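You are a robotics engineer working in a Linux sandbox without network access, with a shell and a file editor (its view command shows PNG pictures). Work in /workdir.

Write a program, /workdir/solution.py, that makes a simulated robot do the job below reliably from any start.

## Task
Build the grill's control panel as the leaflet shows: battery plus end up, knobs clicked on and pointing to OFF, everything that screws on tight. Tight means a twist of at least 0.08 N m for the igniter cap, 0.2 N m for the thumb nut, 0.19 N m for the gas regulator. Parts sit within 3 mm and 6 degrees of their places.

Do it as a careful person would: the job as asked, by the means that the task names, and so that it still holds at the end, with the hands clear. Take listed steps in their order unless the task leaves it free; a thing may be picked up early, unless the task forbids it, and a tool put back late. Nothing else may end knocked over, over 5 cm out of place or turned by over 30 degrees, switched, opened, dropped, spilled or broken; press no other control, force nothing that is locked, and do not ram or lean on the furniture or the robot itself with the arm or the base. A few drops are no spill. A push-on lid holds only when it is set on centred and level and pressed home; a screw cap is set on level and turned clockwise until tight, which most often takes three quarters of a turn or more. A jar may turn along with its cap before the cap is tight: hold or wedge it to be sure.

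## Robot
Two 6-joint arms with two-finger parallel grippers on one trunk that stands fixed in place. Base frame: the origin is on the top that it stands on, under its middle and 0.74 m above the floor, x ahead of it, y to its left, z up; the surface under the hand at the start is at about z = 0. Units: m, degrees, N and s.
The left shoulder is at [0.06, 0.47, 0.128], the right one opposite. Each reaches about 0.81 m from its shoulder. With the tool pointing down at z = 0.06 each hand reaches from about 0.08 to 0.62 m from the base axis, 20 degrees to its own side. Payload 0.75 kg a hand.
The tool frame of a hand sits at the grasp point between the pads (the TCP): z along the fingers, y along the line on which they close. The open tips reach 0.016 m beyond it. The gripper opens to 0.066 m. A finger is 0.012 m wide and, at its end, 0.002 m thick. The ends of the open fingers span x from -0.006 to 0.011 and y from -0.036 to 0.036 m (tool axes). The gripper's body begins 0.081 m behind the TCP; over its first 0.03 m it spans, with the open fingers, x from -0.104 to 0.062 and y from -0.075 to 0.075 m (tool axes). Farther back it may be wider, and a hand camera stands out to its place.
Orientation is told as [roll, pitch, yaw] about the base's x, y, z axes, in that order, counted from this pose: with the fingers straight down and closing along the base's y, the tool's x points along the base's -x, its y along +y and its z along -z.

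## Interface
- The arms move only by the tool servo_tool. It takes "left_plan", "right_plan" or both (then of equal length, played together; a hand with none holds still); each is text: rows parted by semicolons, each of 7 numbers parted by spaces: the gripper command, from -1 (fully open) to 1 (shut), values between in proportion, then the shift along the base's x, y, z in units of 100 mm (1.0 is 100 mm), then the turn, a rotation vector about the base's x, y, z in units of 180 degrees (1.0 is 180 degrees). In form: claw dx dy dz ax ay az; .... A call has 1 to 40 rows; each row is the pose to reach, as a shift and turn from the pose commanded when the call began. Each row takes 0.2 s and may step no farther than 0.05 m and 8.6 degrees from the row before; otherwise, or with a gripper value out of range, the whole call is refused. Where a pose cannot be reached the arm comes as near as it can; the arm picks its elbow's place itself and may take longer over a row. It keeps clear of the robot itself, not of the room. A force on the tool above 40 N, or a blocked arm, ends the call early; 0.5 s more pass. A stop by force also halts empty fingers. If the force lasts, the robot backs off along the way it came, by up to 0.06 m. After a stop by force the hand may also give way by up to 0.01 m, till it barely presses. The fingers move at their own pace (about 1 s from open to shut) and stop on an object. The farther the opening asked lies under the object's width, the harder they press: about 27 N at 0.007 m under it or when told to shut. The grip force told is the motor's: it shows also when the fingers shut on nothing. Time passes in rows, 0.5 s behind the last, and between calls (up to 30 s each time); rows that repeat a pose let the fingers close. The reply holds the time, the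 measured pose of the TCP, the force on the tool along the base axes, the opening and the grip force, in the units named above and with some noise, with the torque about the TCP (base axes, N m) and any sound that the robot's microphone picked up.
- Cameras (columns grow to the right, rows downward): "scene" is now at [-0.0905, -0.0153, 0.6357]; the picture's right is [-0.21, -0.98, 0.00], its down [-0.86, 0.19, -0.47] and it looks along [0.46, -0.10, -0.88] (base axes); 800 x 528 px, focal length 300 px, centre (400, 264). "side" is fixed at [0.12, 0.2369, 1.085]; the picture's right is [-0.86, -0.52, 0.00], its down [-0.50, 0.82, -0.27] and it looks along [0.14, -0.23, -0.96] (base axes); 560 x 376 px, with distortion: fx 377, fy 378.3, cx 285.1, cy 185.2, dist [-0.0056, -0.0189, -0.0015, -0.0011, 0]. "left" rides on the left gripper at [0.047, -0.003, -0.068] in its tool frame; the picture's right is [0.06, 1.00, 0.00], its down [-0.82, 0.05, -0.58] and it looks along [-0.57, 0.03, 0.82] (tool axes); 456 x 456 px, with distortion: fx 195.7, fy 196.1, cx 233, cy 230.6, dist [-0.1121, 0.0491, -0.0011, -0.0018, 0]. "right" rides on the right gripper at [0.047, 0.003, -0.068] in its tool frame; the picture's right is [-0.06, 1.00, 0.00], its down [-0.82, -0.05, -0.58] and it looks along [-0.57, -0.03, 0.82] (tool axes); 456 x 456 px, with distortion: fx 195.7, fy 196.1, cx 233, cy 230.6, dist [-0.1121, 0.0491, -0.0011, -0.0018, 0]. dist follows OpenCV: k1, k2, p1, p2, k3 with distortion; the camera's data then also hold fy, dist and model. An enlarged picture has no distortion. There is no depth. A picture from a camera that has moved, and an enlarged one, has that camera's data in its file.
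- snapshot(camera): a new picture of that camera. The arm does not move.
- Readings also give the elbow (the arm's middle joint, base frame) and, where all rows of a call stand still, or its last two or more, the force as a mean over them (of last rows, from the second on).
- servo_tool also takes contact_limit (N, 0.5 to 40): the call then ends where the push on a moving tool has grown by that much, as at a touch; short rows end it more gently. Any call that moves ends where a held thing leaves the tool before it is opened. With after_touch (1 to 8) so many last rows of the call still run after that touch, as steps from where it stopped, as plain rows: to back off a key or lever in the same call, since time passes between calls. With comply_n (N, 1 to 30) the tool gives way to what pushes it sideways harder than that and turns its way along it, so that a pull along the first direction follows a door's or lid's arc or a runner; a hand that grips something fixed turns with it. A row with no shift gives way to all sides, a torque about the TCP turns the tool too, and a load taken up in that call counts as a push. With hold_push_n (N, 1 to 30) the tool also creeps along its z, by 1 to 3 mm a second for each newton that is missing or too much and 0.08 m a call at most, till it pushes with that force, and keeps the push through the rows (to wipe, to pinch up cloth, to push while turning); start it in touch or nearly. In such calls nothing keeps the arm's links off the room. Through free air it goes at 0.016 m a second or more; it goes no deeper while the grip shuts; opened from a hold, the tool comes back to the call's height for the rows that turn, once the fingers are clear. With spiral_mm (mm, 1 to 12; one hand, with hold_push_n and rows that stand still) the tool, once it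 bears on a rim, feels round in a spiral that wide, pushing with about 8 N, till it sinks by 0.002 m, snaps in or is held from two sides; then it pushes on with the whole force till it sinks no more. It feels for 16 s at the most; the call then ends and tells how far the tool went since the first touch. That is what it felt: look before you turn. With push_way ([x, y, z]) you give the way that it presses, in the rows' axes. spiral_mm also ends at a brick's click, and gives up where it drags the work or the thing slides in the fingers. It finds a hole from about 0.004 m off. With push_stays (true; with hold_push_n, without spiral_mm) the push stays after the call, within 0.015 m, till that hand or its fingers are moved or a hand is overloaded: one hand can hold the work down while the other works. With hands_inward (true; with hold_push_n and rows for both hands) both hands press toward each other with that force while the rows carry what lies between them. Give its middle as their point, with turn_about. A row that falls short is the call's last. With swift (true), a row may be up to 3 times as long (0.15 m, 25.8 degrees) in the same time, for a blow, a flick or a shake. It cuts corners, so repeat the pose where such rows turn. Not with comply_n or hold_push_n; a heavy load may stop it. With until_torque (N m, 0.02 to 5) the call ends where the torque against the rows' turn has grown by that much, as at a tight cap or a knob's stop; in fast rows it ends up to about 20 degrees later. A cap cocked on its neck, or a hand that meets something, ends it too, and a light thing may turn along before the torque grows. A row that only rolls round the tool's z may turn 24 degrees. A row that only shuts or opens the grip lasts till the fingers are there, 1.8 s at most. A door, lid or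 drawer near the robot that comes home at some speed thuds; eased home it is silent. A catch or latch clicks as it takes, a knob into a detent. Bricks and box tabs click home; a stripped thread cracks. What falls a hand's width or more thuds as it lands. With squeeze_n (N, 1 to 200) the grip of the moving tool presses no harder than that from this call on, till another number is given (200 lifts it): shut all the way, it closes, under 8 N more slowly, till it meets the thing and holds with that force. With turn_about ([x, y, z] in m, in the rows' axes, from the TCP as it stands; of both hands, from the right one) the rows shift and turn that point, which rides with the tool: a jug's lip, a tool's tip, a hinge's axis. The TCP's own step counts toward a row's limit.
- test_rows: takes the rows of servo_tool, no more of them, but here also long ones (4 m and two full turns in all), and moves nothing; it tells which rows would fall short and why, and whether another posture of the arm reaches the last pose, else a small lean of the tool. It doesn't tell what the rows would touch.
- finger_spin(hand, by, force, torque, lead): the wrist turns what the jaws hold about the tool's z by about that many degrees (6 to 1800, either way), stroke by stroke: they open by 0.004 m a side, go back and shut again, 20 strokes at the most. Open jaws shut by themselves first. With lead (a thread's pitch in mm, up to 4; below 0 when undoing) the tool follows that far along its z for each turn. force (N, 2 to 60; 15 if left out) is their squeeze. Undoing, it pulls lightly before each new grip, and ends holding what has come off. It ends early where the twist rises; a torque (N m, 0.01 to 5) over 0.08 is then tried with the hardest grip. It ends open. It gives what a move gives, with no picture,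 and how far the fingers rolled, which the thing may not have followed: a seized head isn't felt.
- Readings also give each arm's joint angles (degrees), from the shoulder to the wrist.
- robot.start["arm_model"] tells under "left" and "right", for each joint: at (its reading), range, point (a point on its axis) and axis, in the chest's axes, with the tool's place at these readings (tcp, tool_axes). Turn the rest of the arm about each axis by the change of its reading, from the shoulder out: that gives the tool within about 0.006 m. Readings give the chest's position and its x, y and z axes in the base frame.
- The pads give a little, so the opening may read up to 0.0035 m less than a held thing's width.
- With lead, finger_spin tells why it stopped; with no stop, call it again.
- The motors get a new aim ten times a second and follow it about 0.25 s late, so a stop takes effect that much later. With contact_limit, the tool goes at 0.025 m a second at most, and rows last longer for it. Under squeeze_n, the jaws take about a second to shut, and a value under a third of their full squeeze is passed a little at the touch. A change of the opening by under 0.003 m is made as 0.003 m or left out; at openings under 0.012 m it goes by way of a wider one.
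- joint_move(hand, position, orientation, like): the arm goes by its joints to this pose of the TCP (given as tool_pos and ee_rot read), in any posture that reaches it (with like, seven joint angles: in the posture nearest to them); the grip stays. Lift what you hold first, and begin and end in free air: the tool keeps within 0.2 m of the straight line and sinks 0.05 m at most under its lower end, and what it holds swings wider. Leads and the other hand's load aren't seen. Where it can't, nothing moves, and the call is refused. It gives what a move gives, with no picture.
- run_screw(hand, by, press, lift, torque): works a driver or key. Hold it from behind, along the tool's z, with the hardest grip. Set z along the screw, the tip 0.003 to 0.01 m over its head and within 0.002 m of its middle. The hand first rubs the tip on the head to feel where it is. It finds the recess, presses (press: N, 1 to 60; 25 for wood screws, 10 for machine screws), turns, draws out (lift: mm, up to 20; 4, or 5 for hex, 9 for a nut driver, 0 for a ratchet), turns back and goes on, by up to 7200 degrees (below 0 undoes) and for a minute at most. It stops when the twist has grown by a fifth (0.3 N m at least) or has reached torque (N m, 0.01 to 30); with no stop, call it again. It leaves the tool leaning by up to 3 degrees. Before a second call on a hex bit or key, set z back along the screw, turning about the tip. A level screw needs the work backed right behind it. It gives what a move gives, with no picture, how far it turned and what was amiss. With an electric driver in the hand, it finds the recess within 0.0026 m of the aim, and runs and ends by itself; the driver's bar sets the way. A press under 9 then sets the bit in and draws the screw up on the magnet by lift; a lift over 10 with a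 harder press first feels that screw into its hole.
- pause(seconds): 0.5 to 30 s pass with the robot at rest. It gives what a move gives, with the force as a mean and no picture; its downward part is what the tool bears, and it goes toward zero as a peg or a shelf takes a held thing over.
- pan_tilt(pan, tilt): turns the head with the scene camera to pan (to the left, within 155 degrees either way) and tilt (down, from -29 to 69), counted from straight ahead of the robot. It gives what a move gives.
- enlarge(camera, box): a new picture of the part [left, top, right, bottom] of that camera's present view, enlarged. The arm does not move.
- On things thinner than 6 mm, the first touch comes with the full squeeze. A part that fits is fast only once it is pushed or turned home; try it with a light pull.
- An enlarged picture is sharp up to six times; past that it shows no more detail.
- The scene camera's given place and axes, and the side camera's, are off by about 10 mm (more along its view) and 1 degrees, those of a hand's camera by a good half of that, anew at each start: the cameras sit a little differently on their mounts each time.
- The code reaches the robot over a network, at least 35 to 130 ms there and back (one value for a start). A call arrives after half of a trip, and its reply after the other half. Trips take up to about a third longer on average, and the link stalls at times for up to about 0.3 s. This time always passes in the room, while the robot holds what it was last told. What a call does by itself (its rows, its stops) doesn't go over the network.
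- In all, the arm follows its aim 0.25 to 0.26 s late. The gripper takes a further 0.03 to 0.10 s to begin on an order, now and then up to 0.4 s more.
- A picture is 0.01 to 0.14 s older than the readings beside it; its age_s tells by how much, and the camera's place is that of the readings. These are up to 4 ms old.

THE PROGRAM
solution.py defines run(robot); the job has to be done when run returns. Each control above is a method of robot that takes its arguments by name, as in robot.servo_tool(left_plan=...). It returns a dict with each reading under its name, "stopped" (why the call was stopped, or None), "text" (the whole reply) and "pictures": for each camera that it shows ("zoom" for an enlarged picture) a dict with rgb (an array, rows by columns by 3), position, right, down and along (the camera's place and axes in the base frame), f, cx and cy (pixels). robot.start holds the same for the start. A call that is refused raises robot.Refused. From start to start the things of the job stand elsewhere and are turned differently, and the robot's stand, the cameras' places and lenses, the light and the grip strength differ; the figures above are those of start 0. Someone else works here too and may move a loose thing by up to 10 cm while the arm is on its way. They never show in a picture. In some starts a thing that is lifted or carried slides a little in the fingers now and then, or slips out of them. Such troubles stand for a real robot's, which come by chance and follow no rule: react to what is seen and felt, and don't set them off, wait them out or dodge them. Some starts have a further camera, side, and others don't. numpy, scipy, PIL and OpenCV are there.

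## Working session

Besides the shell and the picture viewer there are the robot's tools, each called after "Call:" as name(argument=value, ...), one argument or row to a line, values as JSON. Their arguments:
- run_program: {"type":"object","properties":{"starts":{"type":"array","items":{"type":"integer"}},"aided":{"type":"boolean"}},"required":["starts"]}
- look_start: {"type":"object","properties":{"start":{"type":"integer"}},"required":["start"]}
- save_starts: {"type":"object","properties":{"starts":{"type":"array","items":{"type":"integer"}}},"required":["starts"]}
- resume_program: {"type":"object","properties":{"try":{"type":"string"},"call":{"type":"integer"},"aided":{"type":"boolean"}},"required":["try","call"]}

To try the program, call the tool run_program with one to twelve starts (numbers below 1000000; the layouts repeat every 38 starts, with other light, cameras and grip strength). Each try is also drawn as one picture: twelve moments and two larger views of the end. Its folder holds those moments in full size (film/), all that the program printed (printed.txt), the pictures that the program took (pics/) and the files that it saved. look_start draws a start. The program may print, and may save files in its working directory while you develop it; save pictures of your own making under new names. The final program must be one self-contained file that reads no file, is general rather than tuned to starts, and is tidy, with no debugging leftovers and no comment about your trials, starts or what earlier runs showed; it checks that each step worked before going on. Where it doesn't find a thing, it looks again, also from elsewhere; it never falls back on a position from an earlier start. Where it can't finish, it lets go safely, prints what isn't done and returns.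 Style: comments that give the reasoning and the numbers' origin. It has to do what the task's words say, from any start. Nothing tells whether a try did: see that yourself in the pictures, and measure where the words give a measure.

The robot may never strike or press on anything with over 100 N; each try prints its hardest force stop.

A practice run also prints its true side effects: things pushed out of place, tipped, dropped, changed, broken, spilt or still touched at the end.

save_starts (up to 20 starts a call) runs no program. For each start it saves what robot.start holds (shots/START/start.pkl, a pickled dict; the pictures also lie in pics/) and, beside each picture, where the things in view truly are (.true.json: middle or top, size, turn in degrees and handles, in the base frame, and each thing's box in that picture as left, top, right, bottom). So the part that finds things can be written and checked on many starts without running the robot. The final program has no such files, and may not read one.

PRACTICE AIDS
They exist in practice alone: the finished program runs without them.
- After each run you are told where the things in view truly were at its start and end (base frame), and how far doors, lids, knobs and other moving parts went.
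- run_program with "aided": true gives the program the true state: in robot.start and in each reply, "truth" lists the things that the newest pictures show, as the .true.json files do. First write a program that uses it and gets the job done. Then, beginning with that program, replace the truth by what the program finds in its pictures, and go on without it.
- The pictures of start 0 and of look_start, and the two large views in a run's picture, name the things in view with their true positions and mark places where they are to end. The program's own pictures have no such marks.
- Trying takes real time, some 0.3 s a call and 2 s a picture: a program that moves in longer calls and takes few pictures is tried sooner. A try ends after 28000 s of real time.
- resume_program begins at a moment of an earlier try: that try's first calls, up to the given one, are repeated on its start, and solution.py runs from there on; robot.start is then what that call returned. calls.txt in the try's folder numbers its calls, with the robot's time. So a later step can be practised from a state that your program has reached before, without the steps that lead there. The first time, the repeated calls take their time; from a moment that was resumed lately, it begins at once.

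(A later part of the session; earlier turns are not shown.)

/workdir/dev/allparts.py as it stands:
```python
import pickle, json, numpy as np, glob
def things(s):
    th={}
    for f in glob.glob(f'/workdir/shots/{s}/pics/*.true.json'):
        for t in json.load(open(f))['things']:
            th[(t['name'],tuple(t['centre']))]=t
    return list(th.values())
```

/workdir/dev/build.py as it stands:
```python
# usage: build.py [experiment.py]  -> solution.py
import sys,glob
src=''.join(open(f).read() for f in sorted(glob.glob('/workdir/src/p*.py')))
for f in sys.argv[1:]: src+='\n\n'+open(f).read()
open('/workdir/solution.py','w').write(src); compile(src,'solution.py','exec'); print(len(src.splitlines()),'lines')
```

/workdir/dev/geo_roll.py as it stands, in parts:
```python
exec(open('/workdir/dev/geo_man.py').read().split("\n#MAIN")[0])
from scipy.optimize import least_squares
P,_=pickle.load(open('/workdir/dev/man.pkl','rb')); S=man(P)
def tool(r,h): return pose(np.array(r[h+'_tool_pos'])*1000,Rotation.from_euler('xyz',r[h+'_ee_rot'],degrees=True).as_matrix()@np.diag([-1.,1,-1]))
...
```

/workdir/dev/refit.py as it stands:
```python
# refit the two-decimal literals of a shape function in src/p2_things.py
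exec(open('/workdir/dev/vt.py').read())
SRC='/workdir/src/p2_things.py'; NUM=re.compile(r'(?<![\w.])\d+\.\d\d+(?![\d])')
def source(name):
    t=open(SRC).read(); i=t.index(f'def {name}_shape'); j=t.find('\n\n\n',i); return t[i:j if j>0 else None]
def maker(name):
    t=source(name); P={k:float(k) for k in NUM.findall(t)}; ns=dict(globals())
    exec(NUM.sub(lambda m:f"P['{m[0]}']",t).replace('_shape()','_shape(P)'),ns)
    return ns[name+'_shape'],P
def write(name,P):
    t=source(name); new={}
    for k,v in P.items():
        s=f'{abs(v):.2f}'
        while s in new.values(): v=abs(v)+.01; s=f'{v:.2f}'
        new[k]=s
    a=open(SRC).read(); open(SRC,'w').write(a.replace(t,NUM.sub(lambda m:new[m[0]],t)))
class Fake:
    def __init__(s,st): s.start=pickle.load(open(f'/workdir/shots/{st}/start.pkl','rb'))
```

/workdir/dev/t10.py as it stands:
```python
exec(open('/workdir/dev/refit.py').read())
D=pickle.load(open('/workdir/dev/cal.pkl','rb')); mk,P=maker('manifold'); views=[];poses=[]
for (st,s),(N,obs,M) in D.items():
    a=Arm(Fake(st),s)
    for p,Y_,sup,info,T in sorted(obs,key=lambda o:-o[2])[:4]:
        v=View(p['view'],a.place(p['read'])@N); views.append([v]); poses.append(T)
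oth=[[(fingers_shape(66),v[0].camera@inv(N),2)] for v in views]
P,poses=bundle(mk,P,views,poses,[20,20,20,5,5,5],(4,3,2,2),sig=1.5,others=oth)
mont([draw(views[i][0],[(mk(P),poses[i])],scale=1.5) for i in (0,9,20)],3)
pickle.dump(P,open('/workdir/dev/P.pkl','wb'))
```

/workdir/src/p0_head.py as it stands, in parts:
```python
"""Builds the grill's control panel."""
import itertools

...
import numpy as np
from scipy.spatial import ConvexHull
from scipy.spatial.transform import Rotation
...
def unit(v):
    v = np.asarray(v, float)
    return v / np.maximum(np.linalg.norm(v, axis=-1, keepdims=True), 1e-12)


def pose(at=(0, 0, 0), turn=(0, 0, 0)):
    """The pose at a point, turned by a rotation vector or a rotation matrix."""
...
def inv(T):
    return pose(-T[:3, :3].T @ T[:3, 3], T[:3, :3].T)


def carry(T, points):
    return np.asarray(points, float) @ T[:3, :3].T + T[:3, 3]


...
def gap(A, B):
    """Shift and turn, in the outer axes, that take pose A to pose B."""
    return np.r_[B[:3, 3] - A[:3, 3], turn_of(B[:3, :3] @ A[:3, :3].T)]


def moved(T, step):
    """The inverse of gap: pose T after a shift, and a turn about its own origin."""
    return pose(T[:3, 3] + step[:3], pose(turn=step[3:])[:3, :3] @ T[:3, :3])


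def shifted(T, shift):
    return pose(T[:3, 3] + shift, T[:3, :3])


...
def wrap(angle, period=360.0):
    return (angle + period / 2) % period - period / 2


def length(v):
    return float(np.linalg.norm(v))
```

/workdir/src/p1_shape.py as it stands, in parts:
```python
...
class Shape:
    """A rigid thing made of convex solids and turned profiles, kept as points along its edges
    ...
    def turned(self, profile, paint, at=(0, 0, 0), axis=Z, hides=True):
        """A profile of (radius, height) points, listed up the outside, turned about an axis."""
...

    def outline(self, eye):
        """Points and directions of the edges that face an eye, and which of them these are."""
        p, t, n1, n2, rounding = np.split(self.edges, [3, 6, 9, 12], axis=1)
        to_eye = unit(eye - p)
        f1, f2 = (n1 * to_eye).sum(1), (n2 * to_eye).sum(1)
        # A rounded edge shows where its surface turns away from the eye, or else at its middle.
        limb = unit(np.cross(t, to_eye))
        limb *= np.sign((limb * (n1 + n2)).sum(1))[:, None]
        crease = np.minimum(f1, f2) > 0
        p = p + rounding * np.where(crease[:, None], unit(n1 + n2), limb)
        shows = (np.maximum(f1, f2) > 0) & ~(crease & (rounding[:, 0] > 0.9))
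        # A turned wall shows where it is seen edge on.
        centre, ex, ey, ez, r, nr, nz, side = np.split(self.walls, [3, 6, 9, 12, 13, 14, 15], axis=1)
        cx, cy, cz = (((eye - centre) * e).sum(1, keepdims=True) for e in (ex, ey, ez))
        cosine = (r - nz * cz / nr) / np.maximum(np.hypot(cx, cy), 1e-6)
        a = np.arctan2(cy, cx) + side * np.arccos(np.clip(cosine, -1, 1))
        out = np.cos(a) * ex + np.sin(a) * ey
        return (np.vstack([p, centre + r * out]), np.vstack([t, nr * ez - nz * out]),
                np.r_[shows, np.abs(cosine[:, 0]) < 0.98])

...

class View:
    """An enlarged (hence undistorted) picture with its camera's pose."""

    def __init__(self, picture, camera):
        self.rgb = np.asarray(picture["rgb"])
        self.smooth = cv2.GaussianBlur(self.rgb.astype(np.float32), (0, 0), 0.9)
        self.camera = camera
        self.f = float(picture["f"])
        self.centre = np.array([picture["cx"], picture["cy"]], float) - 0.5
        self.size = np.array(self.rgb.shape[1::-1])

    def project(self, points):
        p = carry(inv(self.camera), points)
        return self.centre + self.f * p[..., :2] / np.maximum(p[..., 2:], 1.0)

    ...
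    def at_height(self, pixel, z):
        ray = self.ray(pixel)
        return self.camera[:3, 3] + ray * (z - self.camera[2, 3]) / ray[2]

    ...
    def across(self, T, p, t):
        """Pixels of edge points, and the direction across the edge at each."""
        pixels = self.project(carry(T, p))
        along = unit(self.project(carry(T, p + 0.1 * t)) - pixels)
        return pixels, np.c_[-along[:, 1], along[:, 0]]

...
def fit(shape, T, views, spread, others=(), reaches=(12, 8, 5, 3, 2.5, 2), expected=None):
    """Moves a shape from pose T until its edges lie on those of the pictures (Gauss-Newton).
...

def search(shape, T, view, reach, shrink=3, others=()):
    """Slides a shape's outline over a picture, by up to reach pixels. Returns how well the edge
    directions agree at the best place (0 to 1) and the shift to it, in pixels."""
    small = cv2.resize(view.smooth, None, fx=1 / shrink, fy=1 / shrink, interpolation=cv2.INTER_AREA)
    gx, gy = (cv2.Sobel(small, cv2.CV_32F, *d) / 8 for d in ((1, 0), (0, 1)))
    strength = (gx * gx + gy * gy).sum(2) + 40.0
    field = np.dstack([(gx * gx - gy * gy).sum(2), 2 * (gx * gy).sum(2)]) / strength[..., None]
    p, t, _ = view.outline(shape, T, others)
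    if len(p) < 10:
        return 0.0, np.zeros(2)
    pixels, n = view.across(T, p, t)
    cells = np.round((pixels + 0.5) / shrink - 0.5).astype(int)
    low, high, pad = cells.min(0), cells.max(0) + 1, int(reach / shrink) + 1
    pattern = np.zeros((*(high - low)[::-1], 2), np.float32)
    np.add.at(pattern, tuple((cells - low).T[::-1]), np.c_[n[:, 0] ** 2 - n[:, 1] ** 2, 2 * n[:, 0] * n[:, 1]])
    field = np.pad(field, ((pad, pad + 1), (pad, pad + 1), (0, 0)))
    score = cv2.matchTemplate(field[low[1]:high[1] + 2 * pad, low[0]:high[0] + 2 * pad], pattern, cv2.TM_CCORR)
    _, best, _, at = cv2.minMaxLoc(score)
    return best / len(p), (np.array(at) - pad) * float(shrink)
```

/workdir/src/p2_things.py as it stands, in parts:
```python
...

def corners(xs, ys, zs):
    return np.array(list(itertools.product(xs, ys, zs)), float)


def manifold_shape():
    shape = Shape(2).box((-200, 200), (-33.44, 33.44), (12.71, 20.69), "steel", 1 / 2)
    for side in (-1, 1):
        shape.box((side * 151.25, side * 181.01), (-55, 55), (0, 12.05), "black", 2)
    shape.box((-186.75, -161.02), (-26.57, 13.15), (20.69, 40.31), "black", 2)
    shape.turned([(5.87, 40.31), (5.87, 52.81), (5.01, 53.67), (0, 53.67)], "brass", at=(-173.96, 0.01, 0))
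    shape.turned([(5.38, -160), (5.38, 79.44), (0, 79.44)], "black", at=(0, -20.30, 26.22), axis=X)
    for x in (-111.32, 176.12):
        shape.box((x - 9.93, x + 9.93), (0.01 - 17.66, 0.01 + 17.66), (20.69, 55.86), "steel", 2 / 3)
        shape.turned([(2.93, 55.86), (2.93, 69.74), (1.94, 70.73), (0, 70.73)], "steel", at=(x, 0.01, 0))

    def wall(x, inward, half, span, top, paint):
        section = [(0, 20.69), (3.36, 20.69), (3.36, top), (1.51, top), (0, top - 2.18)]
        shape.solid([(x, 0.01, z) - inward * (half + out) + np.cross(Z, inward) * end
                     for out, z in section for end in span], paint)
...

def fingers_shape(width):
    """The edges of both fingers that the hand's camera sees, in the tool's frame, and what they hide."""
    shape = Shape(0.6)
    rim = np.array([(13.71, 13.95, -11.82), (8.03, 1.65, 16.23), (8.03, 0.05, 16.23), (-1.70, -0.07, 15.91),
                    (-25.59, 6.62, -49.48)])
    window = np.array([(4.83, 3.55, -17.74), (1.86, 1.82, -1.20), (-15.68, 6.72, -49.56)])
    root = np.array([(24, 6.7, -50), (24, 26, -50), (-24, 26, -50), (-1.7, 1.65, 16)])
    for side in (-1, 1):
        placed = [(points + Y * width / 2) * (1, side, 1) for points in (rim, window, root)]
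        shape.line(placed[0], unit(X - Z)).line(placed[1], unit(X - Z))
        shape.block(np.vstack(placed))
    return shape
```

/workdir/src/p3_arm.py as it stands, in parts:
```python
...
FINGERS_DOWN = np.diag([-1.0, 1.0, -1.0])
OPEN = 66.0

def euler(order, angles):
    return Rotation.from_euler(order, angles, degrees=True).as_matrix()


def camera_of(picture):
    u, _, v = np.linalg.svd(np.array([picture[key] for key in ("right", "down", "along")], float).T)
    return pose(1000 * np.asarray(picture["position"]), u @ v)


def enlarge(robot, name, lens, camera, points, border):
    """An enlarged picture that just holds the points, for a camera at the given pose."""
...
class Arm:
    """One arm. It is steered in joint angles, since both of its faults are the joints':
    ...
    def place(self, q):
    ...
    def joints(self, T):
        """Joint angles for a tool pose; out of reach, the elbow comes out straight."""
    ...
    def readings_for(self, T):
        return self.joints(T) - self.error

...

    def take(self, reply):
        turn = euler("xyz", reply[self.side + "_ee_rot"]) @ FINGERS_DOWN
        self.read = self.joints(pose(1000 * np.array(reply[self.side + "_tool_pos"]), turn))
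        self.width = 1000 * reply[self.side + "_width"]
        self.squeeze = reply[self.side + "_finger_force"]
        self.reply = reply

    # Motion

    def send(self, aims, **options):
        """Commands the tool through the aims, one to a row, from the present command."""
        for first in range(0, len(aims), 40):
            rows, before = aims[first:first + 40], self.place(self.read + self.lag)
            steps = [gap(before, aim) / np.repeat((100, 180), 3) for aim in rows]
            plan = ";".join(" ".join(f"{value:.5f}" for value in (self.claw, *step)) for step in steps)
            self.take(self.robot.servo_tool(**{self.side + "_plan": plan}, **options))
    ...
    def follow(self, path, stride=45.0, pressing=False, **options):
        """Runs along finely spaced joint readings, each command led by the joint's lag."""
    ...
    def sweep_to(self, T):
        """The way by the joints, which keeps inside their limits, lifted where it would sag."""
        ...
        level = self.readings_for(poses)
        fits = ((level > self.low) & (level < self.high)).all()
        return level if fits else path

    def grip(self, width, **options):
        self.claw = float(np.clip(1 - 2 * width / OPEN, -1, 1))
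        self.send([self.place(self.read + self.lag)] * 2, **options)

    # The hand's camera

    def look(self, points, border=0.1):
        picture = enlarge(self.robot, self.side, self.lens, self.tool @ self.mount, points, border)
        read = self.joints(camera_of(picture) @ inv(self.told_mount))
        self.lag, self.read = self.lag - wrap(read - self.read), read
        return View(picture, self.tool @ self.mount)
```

View /workdir/dev/v.png

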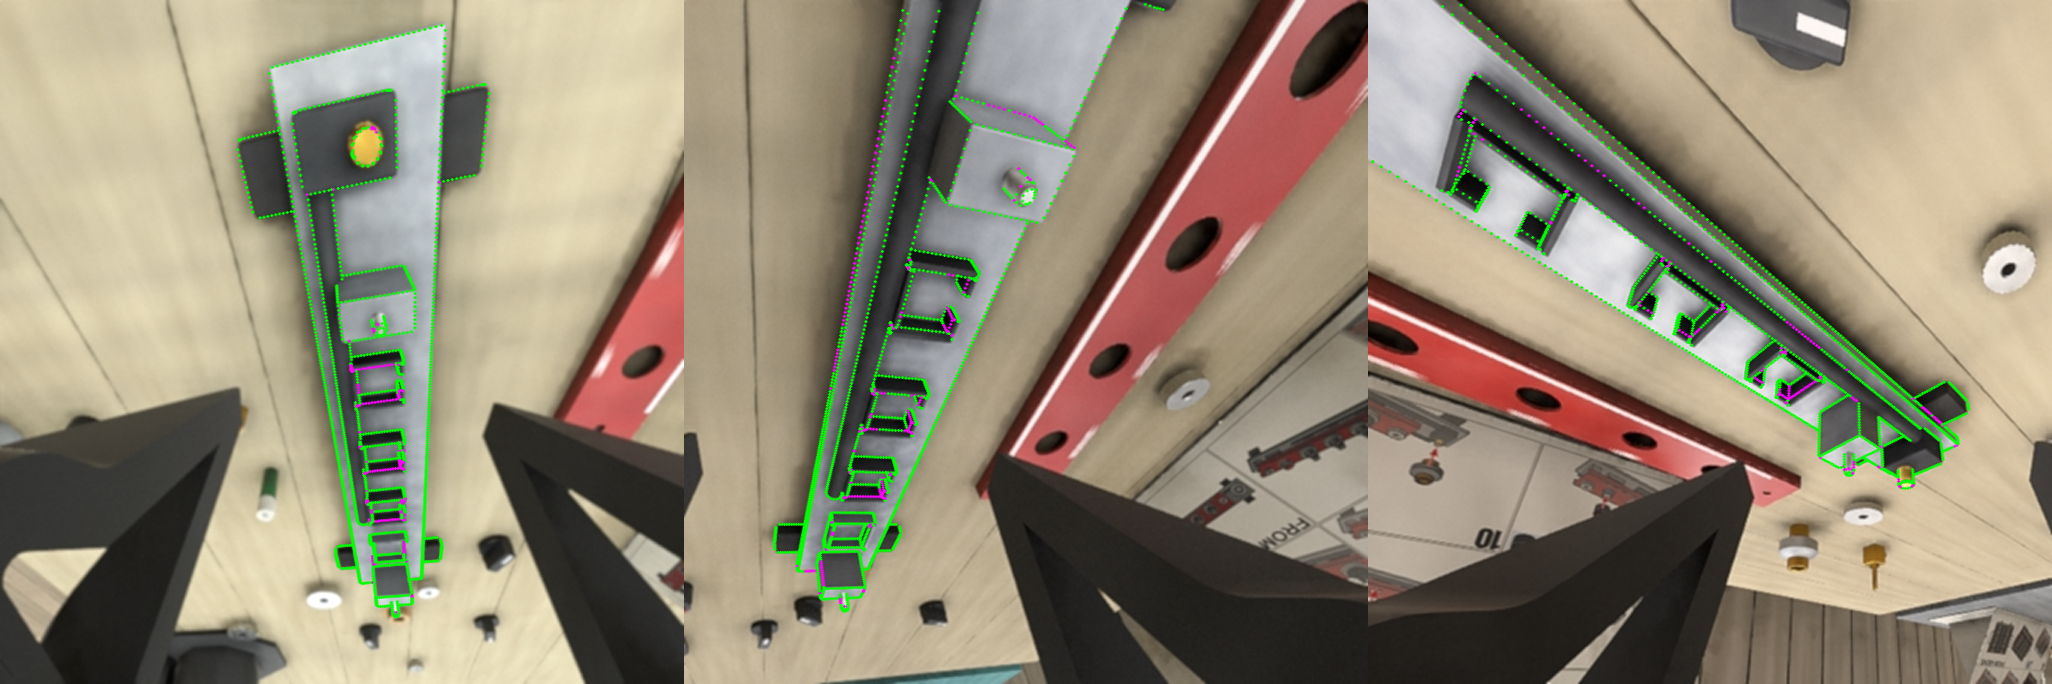

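```bash
cd /workdir
cat > dev/e_map.py <<'E'
import re
def down(at,yaw=0,tilt=0,side=0): return pose(at,euler('ZYX',[yaw,tilt,side])@FINGERS_DOWN)
def run(robot):
    a=Arm(robot,'left'); f=open('map.txt','w')
    for roll,w in((0,66),(0,35),(170,35),(90,35)):
      a.grip(w)
      for az in(-75,-40,0,45):
        u=euler('Z',az)@X; out=[]
        a.follow(a.sweep_to(down(a.shoulder*(1,1,0)+u*300+Z*150,az+roll)))
        for tilt in(0,15,30,45):
            rs=250-4*np.arange(40); R=euler('ZYZ',[az,tilt,roll])@FINGERS_DOWN
            rows=[gap(a.tool,pose(a.shoulder*(1,1,0)+u*r+Z*20,R))/np.repeat((100,180),3) for r in rs]
            r=robot.test_rows(left_plan=';'.join(f'{a.claw} '+' '.join(f'{v:.5f}' for v in x) for x in rows))
            m=re.search(r'\(row (\d+): (.*?); short by ([\d.]+) m and ([\d.]+)',r['text'])
            out.append('ok' if not m else f"{rs[int(m[1])-1]+1000*float(m[3]):.0f}"+('' if 'body' in m[2] else '['+m[2][:22]+']'))
        print(roll,w,az,out,file=f,flush=True)
E
python3 dev/build.py dev/e_map.py
```

```text
664 lines
```

Call:
run_program(
  starts=[0],
)

```text
start 0: the program ran to its end; ended at 55 s after 84 calls; force stops 0; side effects: none; picture: runs/013_start0/film.png
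truly, at the start (base frame, m): gas manifold middle [0.334, -0.022, 0.036], turned -88.0 degrees; gas valve middle [0.107, 0.174, 0.031], turned -41.0 degrees; knob bezel middle [0.062, 0.322, 0.007], turned -112.0 degrees; gas valve middle [0.218, 0.005, 0.031], turned 135.0 degrees; knob bezel middle [0.258, -0.274, 0.007], turned 110.0 degrees; gas valve middle [0.296, 0.287, 0.031], turned -85.0 degrees; knob bezel middle [0.128, -0.364, 0.007], turned 174.0 degrees; spark igniter middle [0.379, 0.234, 0.026], turned 108.0 degrees; igniter battery middle [0.239, -0.059, 0.025], turned 58.0 degrees; front panel middle [0.515, 0.11, 0.007], turned 82.0 degrees; burner knob middle [0.451, -0.195, 0.013], turned -26.0 degrees; burner knob middle [0.473, -0.383, 0.013], turned -172.0 degrees; burner knob middle [0.311, -0.393, 0.013], turned 17.0 degrees; thumb nut middle [0.385, -0.269, 0.008], turned 143.0 degrees; thumb nut middle [0.381, -0.533, 0.008], turned 136.0 degrees; igniter cap middle [0.108, 0.005, 0.015], turned -161.0 degrees
truly, at the end (base frame, m): gas manifold middle [0.334, -0.022, 0.036], turned -88.0 degrees; gas valve middle [0.107, 0.174, 0.031], turned -41.0 degrees; knob bezel middle [0.062, 0.322, 0.007], turned -112.0 degrees; gas valve middle [0.218, 0.005, 0.031], turned 135.0 degrees; knob bezel middle [0.258, -0.274, 0.007], turned 110.0 degrees; gas valve middle [0.296, 0.287, 0.031], turned -85.0 degrees; knob bezel middle [0.128, -0.364, 0.007], turned 174.0 degrees; spark igniter middle [0.379, 0.234, 0.026], turned 108.0 degrees; igniter battery middle [0.239, -0.059, 0.025], turned 58.0 degrees; front panel middle [0.515, 0.11, 0.007], turned 82.0 degrees; burner knob middle [0.451, -0.195, 0.013], turned -26.0 degrees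; burner knob middle [0.473, -0.383, 0.013], turned -172.0 degrees; burner knob middle [0.311, -0.393, 0.013], turned 17.0 degrees; thumb nut middle [0.385, -0.269, 0.008], turned 143.0 degrees; thumb nut middle [0.381, -0.533, 0.008], turned 136.0 degrees; igniter cap middle [0.108, 0.005, 0.015], turned -161.0 degrees
```

```bash
cd /workdir; cat runs/013_start0/map.txt; python3 -c "
import sys; sys.path.insert(0,'dev')
from allparts import *
L=[(round(np.hypot(t['centre'][0]-.06,abs(t['centre'][1])-.47),3),round(np.degrees(np.arctan2(abs(t['centre'][1])-.47,t['centre'][0]-.06))),t['name'].split()[-1],s) for s in range(20) for t in things(s)]
print([(float(a),*b) for a,*b in sorted(L)[:14]])"
```

```text
0 66 -75 ['136', '122', '117', '116']
0 66 -40 ['135', '121', '117', '115']
0 66 0 ['136', '121', '117', '116']
0 66 45 ['138', '124', '121', '121']
0 35 -75 ['135', '121', '115', '113']
0 35 -40 ['142', '128', '124', '125']
0 35 0 ['137', '123', '118', '117']
0 35 45 ['142', '128', '123', '122']
170 35 -75 ['153', '122', '112', '111']
170 35 -40 ['154', '130', '123', '122']
170 35 0 ['150', '126', '117', '116']
170 35 45 ['155', '131', '123', '121']
90 35 -75 ['150', '137', '126', '125']
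90 35 -40 ['159', '145', '137', '136']
90 35 0 ['155', '142', '131', '129']
90 35 45 ['160', '146', '137', '136']
[(0.126, -57, 'bezel', 0), (0.135, -82, 'valve', 2), (0.136, -74, 'valve', 15), (0.148, -89, 'bezel', 0), (0.15, -24, 'valve', 11), (0.15, -14, 'valve', 6), (0.15, 23, 'valve', 3), (0.152, 49, 'valve', 10), (0.155, -20, 'igniter', 16), (0.163, -28, 'knob', 5), (0.168, -42, 'bezel', 9), (0.169, -102, 'knob', 16), (0.169, -60, 'valve', 12), (0.17, -82, 'bezel', 19)]
```

```bash
cd /workdir; python3 - <<'E'
s=open('src/p1_shape.py').read()
s=s.replace('''    def outline(self, eye):
        """Points and directions of the edges that face''','''    def add(self, other, T):
        """Takes in another shape that stands at pose T."""
        def placed(rows, vectors):
            rows = rows.copy()
            for k in range(0, 3 * vectors, 3):
                rows[:, k:k + 3] = rows[:, k:k + 3] @ T[:3, :3].T + (T[:3, 3] if k == 0 else 0)
            return rows

        self.edges = np.vstack([self.edges, placed(other.edges, 4)])
        self.walls = np.vstack([self.walls, placed(other.walls, 4)])
        self.faces = np.vstack([self.faces, placed(other.faces, 2)])
        self.corners = np.vstack([self.corners, carry(T, other.corners)])
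        self.paint = self.paint + other.paint
        self.solids = self.solids + [planes @ inv(T) for planes in other.solids]
        return self

    def bounds(self, margin=0.0):
        """The corners of the box around it."""
        return corners(*zip(self.corners.min(0) - margin, self.corners.max(0) + margin))

    def distance(self, points):
        """How far each point lies outside, at the least."""
        return np.min([(points @ planes[:, :3].T + planes[:, 3]).max(-1) for planes in self.solids], axis=0)

    def outline(self, eye):
        """Points and directions of the edges that face''')
i=s.index("def search(")
s=s[:i]+'''def search(shape, T, view, reach, others=()):
    """Slides a shape's outline over a picture, by up to reach millimetres. Returns how well the
    edge directions agree at the best place (0 to 1), and the pose moved there."""
    p, t, _ = view.outline(shape, T, others)
    if len(p) < 10:
        return 0.0, T
    pixels, n = view.across(T, p, t)
    middle = carry(T, p.mean(0))
    cells = np.round((pixels + 0.5) / SHRINK - 0.5).astype(int)
    low, high = cells.min(0), cells.max(0) + 1
    pad = int(min(reach * view.f / length(middle - view.camera[:3, 3]), 400) / SHRINK) + 1
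    pattern = np.zeros((*(high - low)[::-1], 2), np.float32)
    np.add.at(pattern, tuple((cells - low).T[::-1]), np.c_[n[:, 0] ** 2 - n[:, 1] ** 2, 2 * n[:, 0] * n[:, 1]])
    field = np.pad(view.edge_field, ((pad, pad + 1), (pad, pad + 1), (0, 0)))
    score = cv2.matchTemplate(field[low[1]:high[1] + 2 * pad, low[0]:high[0] + 2 * pad], pattern, cv2.TM_CCORR)
    _, best, _, at = cv2.minMaxLoc(score)
    there = view.at_height(view.project(middle) + (np.array(at) - pad) * SHRINK, middle[2])
    return best / len(p), shifted(T, there - middle)


def locate(shape, guesses, view, reach, spread, others=(), tries=3):
    """The best fit near any of the guessed poses."""
    found = sorted((search(shape, T, view, reach, others) for T in guesses), key=lambda each: -each[0])
    # A far shift changes the perspective, so the search is made once more from where it ended.
    starts = [search(shape, T, view, reach / 4, others)[1] for _, T in found[:tries]]
    return max((fit(shape, T, [view], spread, others) for T in starts), key=lambda each: each.support)
'''
s=s.replace('''    def project(self, points):
''','''    @functools.cached_property
    def edge_field(self):
        """The direction of the edge at each place of a coarse grid, as a vector at twice its angle."""
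        small = cv2.resize(self.smooth, None, fx=1 / SHRINK, fy=1 / SHRINK, interpolation=cv2.INTER_AREA)
        gx, gy = (cv2.Sobel(small, cv2.CV_32F, *d) / 8 for d in ((1, 0), (0, 1)))
        strength = (gx * gx + gy * gy).sum(2) + 40.0
        return np.dstack([(gx * gx - gy * gy).sum(2), 2 * (gx * gy).sum(2)]) / strength[..., None]

    def project(self, points):
''')
s=s.replace('''class View:
''','''SHRINK = 3      # searches run on a grid this many pixels wide


class View:
''')
open('src/p1_shape.py','w').write(s)
s=open('src/p0_head.py').read().replace("import itertools","import functools\nimport itertools").replace("from scipy.spatial import","from scipy.optimize import least_squares\nfrom scipy.spatial import")
s+='''

def corners(xs, ys, zs):
    return np.array(list(itertools.product(xs, ys, zs)), float)


def euler(order, angles):
    return Rotation.from_euler(order, angles, degrees=True).as_matrix()


def spun(T, angle):
    """Pose T turned about its own z."""
    return T @ pose(turn=Z * angle)


class Setback(Exception):
    """A step did not go as planned; the text tells what was seen or felt."""
'''
open('src/p0_head.py','w').write(s)
s=open('src/p2_things.py').read()
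s=s.replace('''def corners(xs, ys, zs):
    return np.array(list(itertools.product(xs, ys, zs)), float)


''','')
s=s.replace('''def fingers_shape(width):''','''def robot_shape():
    """The head's post and the arms' bases, as wide as test_rows finds them."""
    shape = Shape(8).turned([(52, 0), (52, 25), (26, 25), (26, 600)], "black", at=(-60, 0, 0))
    for y in (-470, 470):
        shape.turned([(104, 0), (104, 20), (78, 20), (78, 105), (50, 105), (50, 170)], "black", at=(60, y, 0))
    return shape


@functools.lru_cache(maxsize=None)
def hand_points(width):
    """Points all over the hand in the tool's frame: fingers, rail, camera, bracket and wrist."""
    rings = [((-2, 8), (0, 2), 16), ((-6, 10), (0, 7), 5), ((-10, 13), (0, 12), -6), ((-15, 16), (3, 17), -20),
             ((-20, 20), (5, 22), -35), ((-25, 24), (6, 27), -50), ((-25, 24), (6, 28), -65)]
    finger = np.vstack([corners((xs[0], np.mean(xs), xs[1]), ys, [z]) for xs, ys, z in rings]) + Y * width / 2
    return np.vstack([finger, finger * (1, -1, 1), corners((-38, 0, 38), np.linspace(-75, 75, 7), (-81, -105)),
                      corners((45, 70), (-12, 12), (-55, -85)), corners((-104, -70), (-26, 0, 26), (-83, -135)),
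                      corners((-35, 35), (-35, 35), (-150, -220))])


@functools.lru_cache(maxsize=None)
def fingers_shape(width):''')
open('src/p2_things.py','w').write(s)

s=open('src/p3_arm.py').read()
s=s.replace('''def euler(order, angles):
    return Rotation.from_euler(order, angles, degrees=True).as_matrix()


''','''def hand_pose(at, yaw, tilt=0.0):
    """The fingers pointing down, or tilted about the line on which they close."""
    return pose(at, euler("ZY", (yaw, tilt)) @ FINGERS_DOWN)


''')
i=s.index("    # Motion"); j=s.index("    # The hand's camera")
s=s[:i]+'''    def leeway(self, T):
        """The degrees left to the nearest joint limit, for one pose or a stack."""
        q = self.readings_for(T)
        return np.minimum(q - self.low, self.high - q).min(-1)

    def within_reach(self, T):
        """Pose T, leaning out about the TCP no more than the arm needs to reach it."""
        outward = unit((T[:3, 3] - self.shoulder) * (1, 1, 0))
        leaning = np.array([moved(T, np.r_[0, 0, 0, np.cross(outward, Z) * lean]) for lean in range(0, 41)])
        q = self.readings_for(leaning)
        return leaning[np.argmax((q[:, 2] > self.low[2] + 6) & (q[:, 4] < self.high[4] - 2))]

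    # Motion

    def send(self, aims, **options):
        """Commands the tool through the aims, one to a row. False if the robot ended that early."""
        for first in range(0, len(aims), 40):
            rows, before = aims[first:first + 40], self.place(self.read + self.lag)
            steps = [gap(before, aim) / np.repeat((100, 180), 3) for aim in rows]
            plan = ";".join(" ".join(f"{value:.5f}" for value in (self.claw, *step)) for step in steps)
            self.take(self.robot.servo_tool(**{self.side + "_plan": plan}, **options))
            self.lag = wrap(self.joints(rows[-1]) - self.read)
            if self.reply["stopped"] or any("out of reach" in key for key in self.reply):
                self.lag = np.zeros(6)
                return False
        return True

    def follow(self, path, stride=45.0, pressing=False, **options):
        """Runs along finely spaced joint readings, each command led by the joint's play."""
        lags = [np.clip(self.lag, -self.play, self.play)]
        for step in np.diff(np.vstack([self.read, path]), axis=0):
            lags.append(np.clip(lags[-1] + 4 * step, -self.play, self.play))
        aims = self.place(np.vstack([self.read + self.lag, path + np.array(lags[1:])]))
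        moves = np.array([gap(a, b) for a, b in zip(aims, aims[1:])])
        # A row goes a stride or 8 degrees at most; the first and the last are short, so nothing jerks.
        cost = np.r_[0, np.cumsum(np.maximum(np.linalg.norm(moves[:, :3], axis=1) / stride,
                                             np.linalg.norm(moves[:, 3:], axis=1) / 8.0))]
        total = cost[-1]
        marks = [*np.linspace(0.5, total - 0.5, int(total) + 1), total - 0.12] if total > 1 else [0.8 * total]
        rows = []
        for at in np.interp([*marks, total], cost, np.arange(len(cost))):
            index = min(int(at), len(moves) - 1)
            rows.append(moved(aims[index], moves[index] * (at - index)))
        done = self.send(rows, **options)
        if done and not pressing:
            self.lag = lags[-1]
        return done

    def line(self, A, B):
        step = gap(A, B)
        count = int(max(length(step[:3]) / 4, length(step[3:]) / 1.5)) + 1
        return self.readings_for(np.array([moved(A, step * (k + 1) / count) for k in range(count)]))

    def sweep(self, A, B):
        """The way by the joints, which keeps inside their limits, levelled where the reach allows."""
        start, goal = self.readings_for(A), self.readings_for(B)
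        share = np.linspace(0, 1, int(np.abs(goal - start).max()) + 3)[1:]
        path = start + share[:, None] * (goal - start)
        poses = self.place(path + self.error)
        poses[:, 2, 3] = A[2, 3] + share * (B[2, 3] - A[2, 3])
        return self.readings_for(poses) if self.leeway(poses).min() > 0 else path

    def run(self, path, **options):
        if not self.follow(path, **options):
            raise Setback(f"the {self.side} arm fell short: {self.reply['stopped'] or 'out of reach'}")

    def go(self, T, within=None, **options):
        """Moves in a straight line; with a tolerance, corrects until the readings agree."""
        self.run(self.line(self.tool, T), **options)
        for _ in range(4 if within else 0):
            miss = gap(self.tool, T)
            if length(miss[:2]) < within and abs(miss[2]) < 1.5 * within and length(miss[3:]) < within:
                break
            self.run(self.line(self.tool, T))

    def relax(self):
        """Takes the command back to where the arm is, so that it no longer presses."""
        self.follow(self.read[None])

    def grip(self, width, **options):
        self.claw, lag = float(np.clip(1 - 2 * width / OPEN, -1, 1)), self.lag
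        self.send([self.place(self.read + lag)], **options)
        self.lag = lag

'''+s[j:]
s=s.replace('''        self.lag, self.read = self.lag - wrap(read - self.read), read
        return View(picture, self.tool @ self.mount)
''','''        self.read = read
        return View(picture, self.tool @ self.mount)

    def fingers(self):
        """The fingers as something that hides what is behind them."""
        return fingers_shape(round(self.width)), self.tool, 1.5

    def find_camera(self):
        """Finds how the camera truly sits on the hand, from where the fingers show at three openings."""
        views, shapes = [], []
        for width in (33, 50, OPEN):
            self.grip(width)
            views.append(self.look(carry(self.tool, corners((-10, 15), (-45, 45), (-25, 16))), border=0.05))
            views[-1].camera = self.told_mount
            shapes.append(fingers_shape(self.width))
        fits = []
        for ahead in (0, -10, 10, -20, 20):
            T = locate(shapes[0], [pose(self.told_mount[:3, 2] * ahead)], views[0], 20, (8, 8, 8, 0.6, 0.6, 0.6)).T
            fits.append(fit(shapes, T, views, (8, 8, 8, 0.6, 0.6, 0.6), expected=pose()))
        best = max(fits, key=lambda each: each.support)
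        if best.support < 0.7:
            raise Setback(f"the {self.side} camera does not show its fingers clearly")
        self.mount = inv(best.T) @ self.told_mount


class Head:
    """The scene camera."""

    def __init__(self, robot):
        self.robot = robot
        self.lens = robot.start["pictures"]["scene"]
        self.told = camera_of(self.lens)
        self.mount = pose()         # the true pose of the camera within the one that is told

    def look(self, points, border=0.02):
        camera = self.told @ self.mount
        p = carry(inv(camera), points)
        if (np.abs(p[:, :2]) * self.lens["f"] > 0.92 * p[:, 2:] * (self.lens["cx"], self.lens["cy"])).any():
            x, y, z = np.mean(points, axis=0) - camera[:3, 3]
            self.robot.pan_tilt(pan=float(np.degrees(np.arctan2(y, x))),
                                tilt=float(min(np.degrees(np.arctan2(-z, np.hypot(x, y))), 68)))
            camera = camera_of(self.robot.snapshot(camera="scene")["pictures"]["scene"]) @ self.mount
        picture = enlarge(self.robot, "scene", self.lens, camera, points, border)
        self.told = camera_of(picture)
        return View(picture, self.told @ self.mount)
''')
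open('src/p3_arm.py','w').write(s)
E
```

```text
(no output)
```

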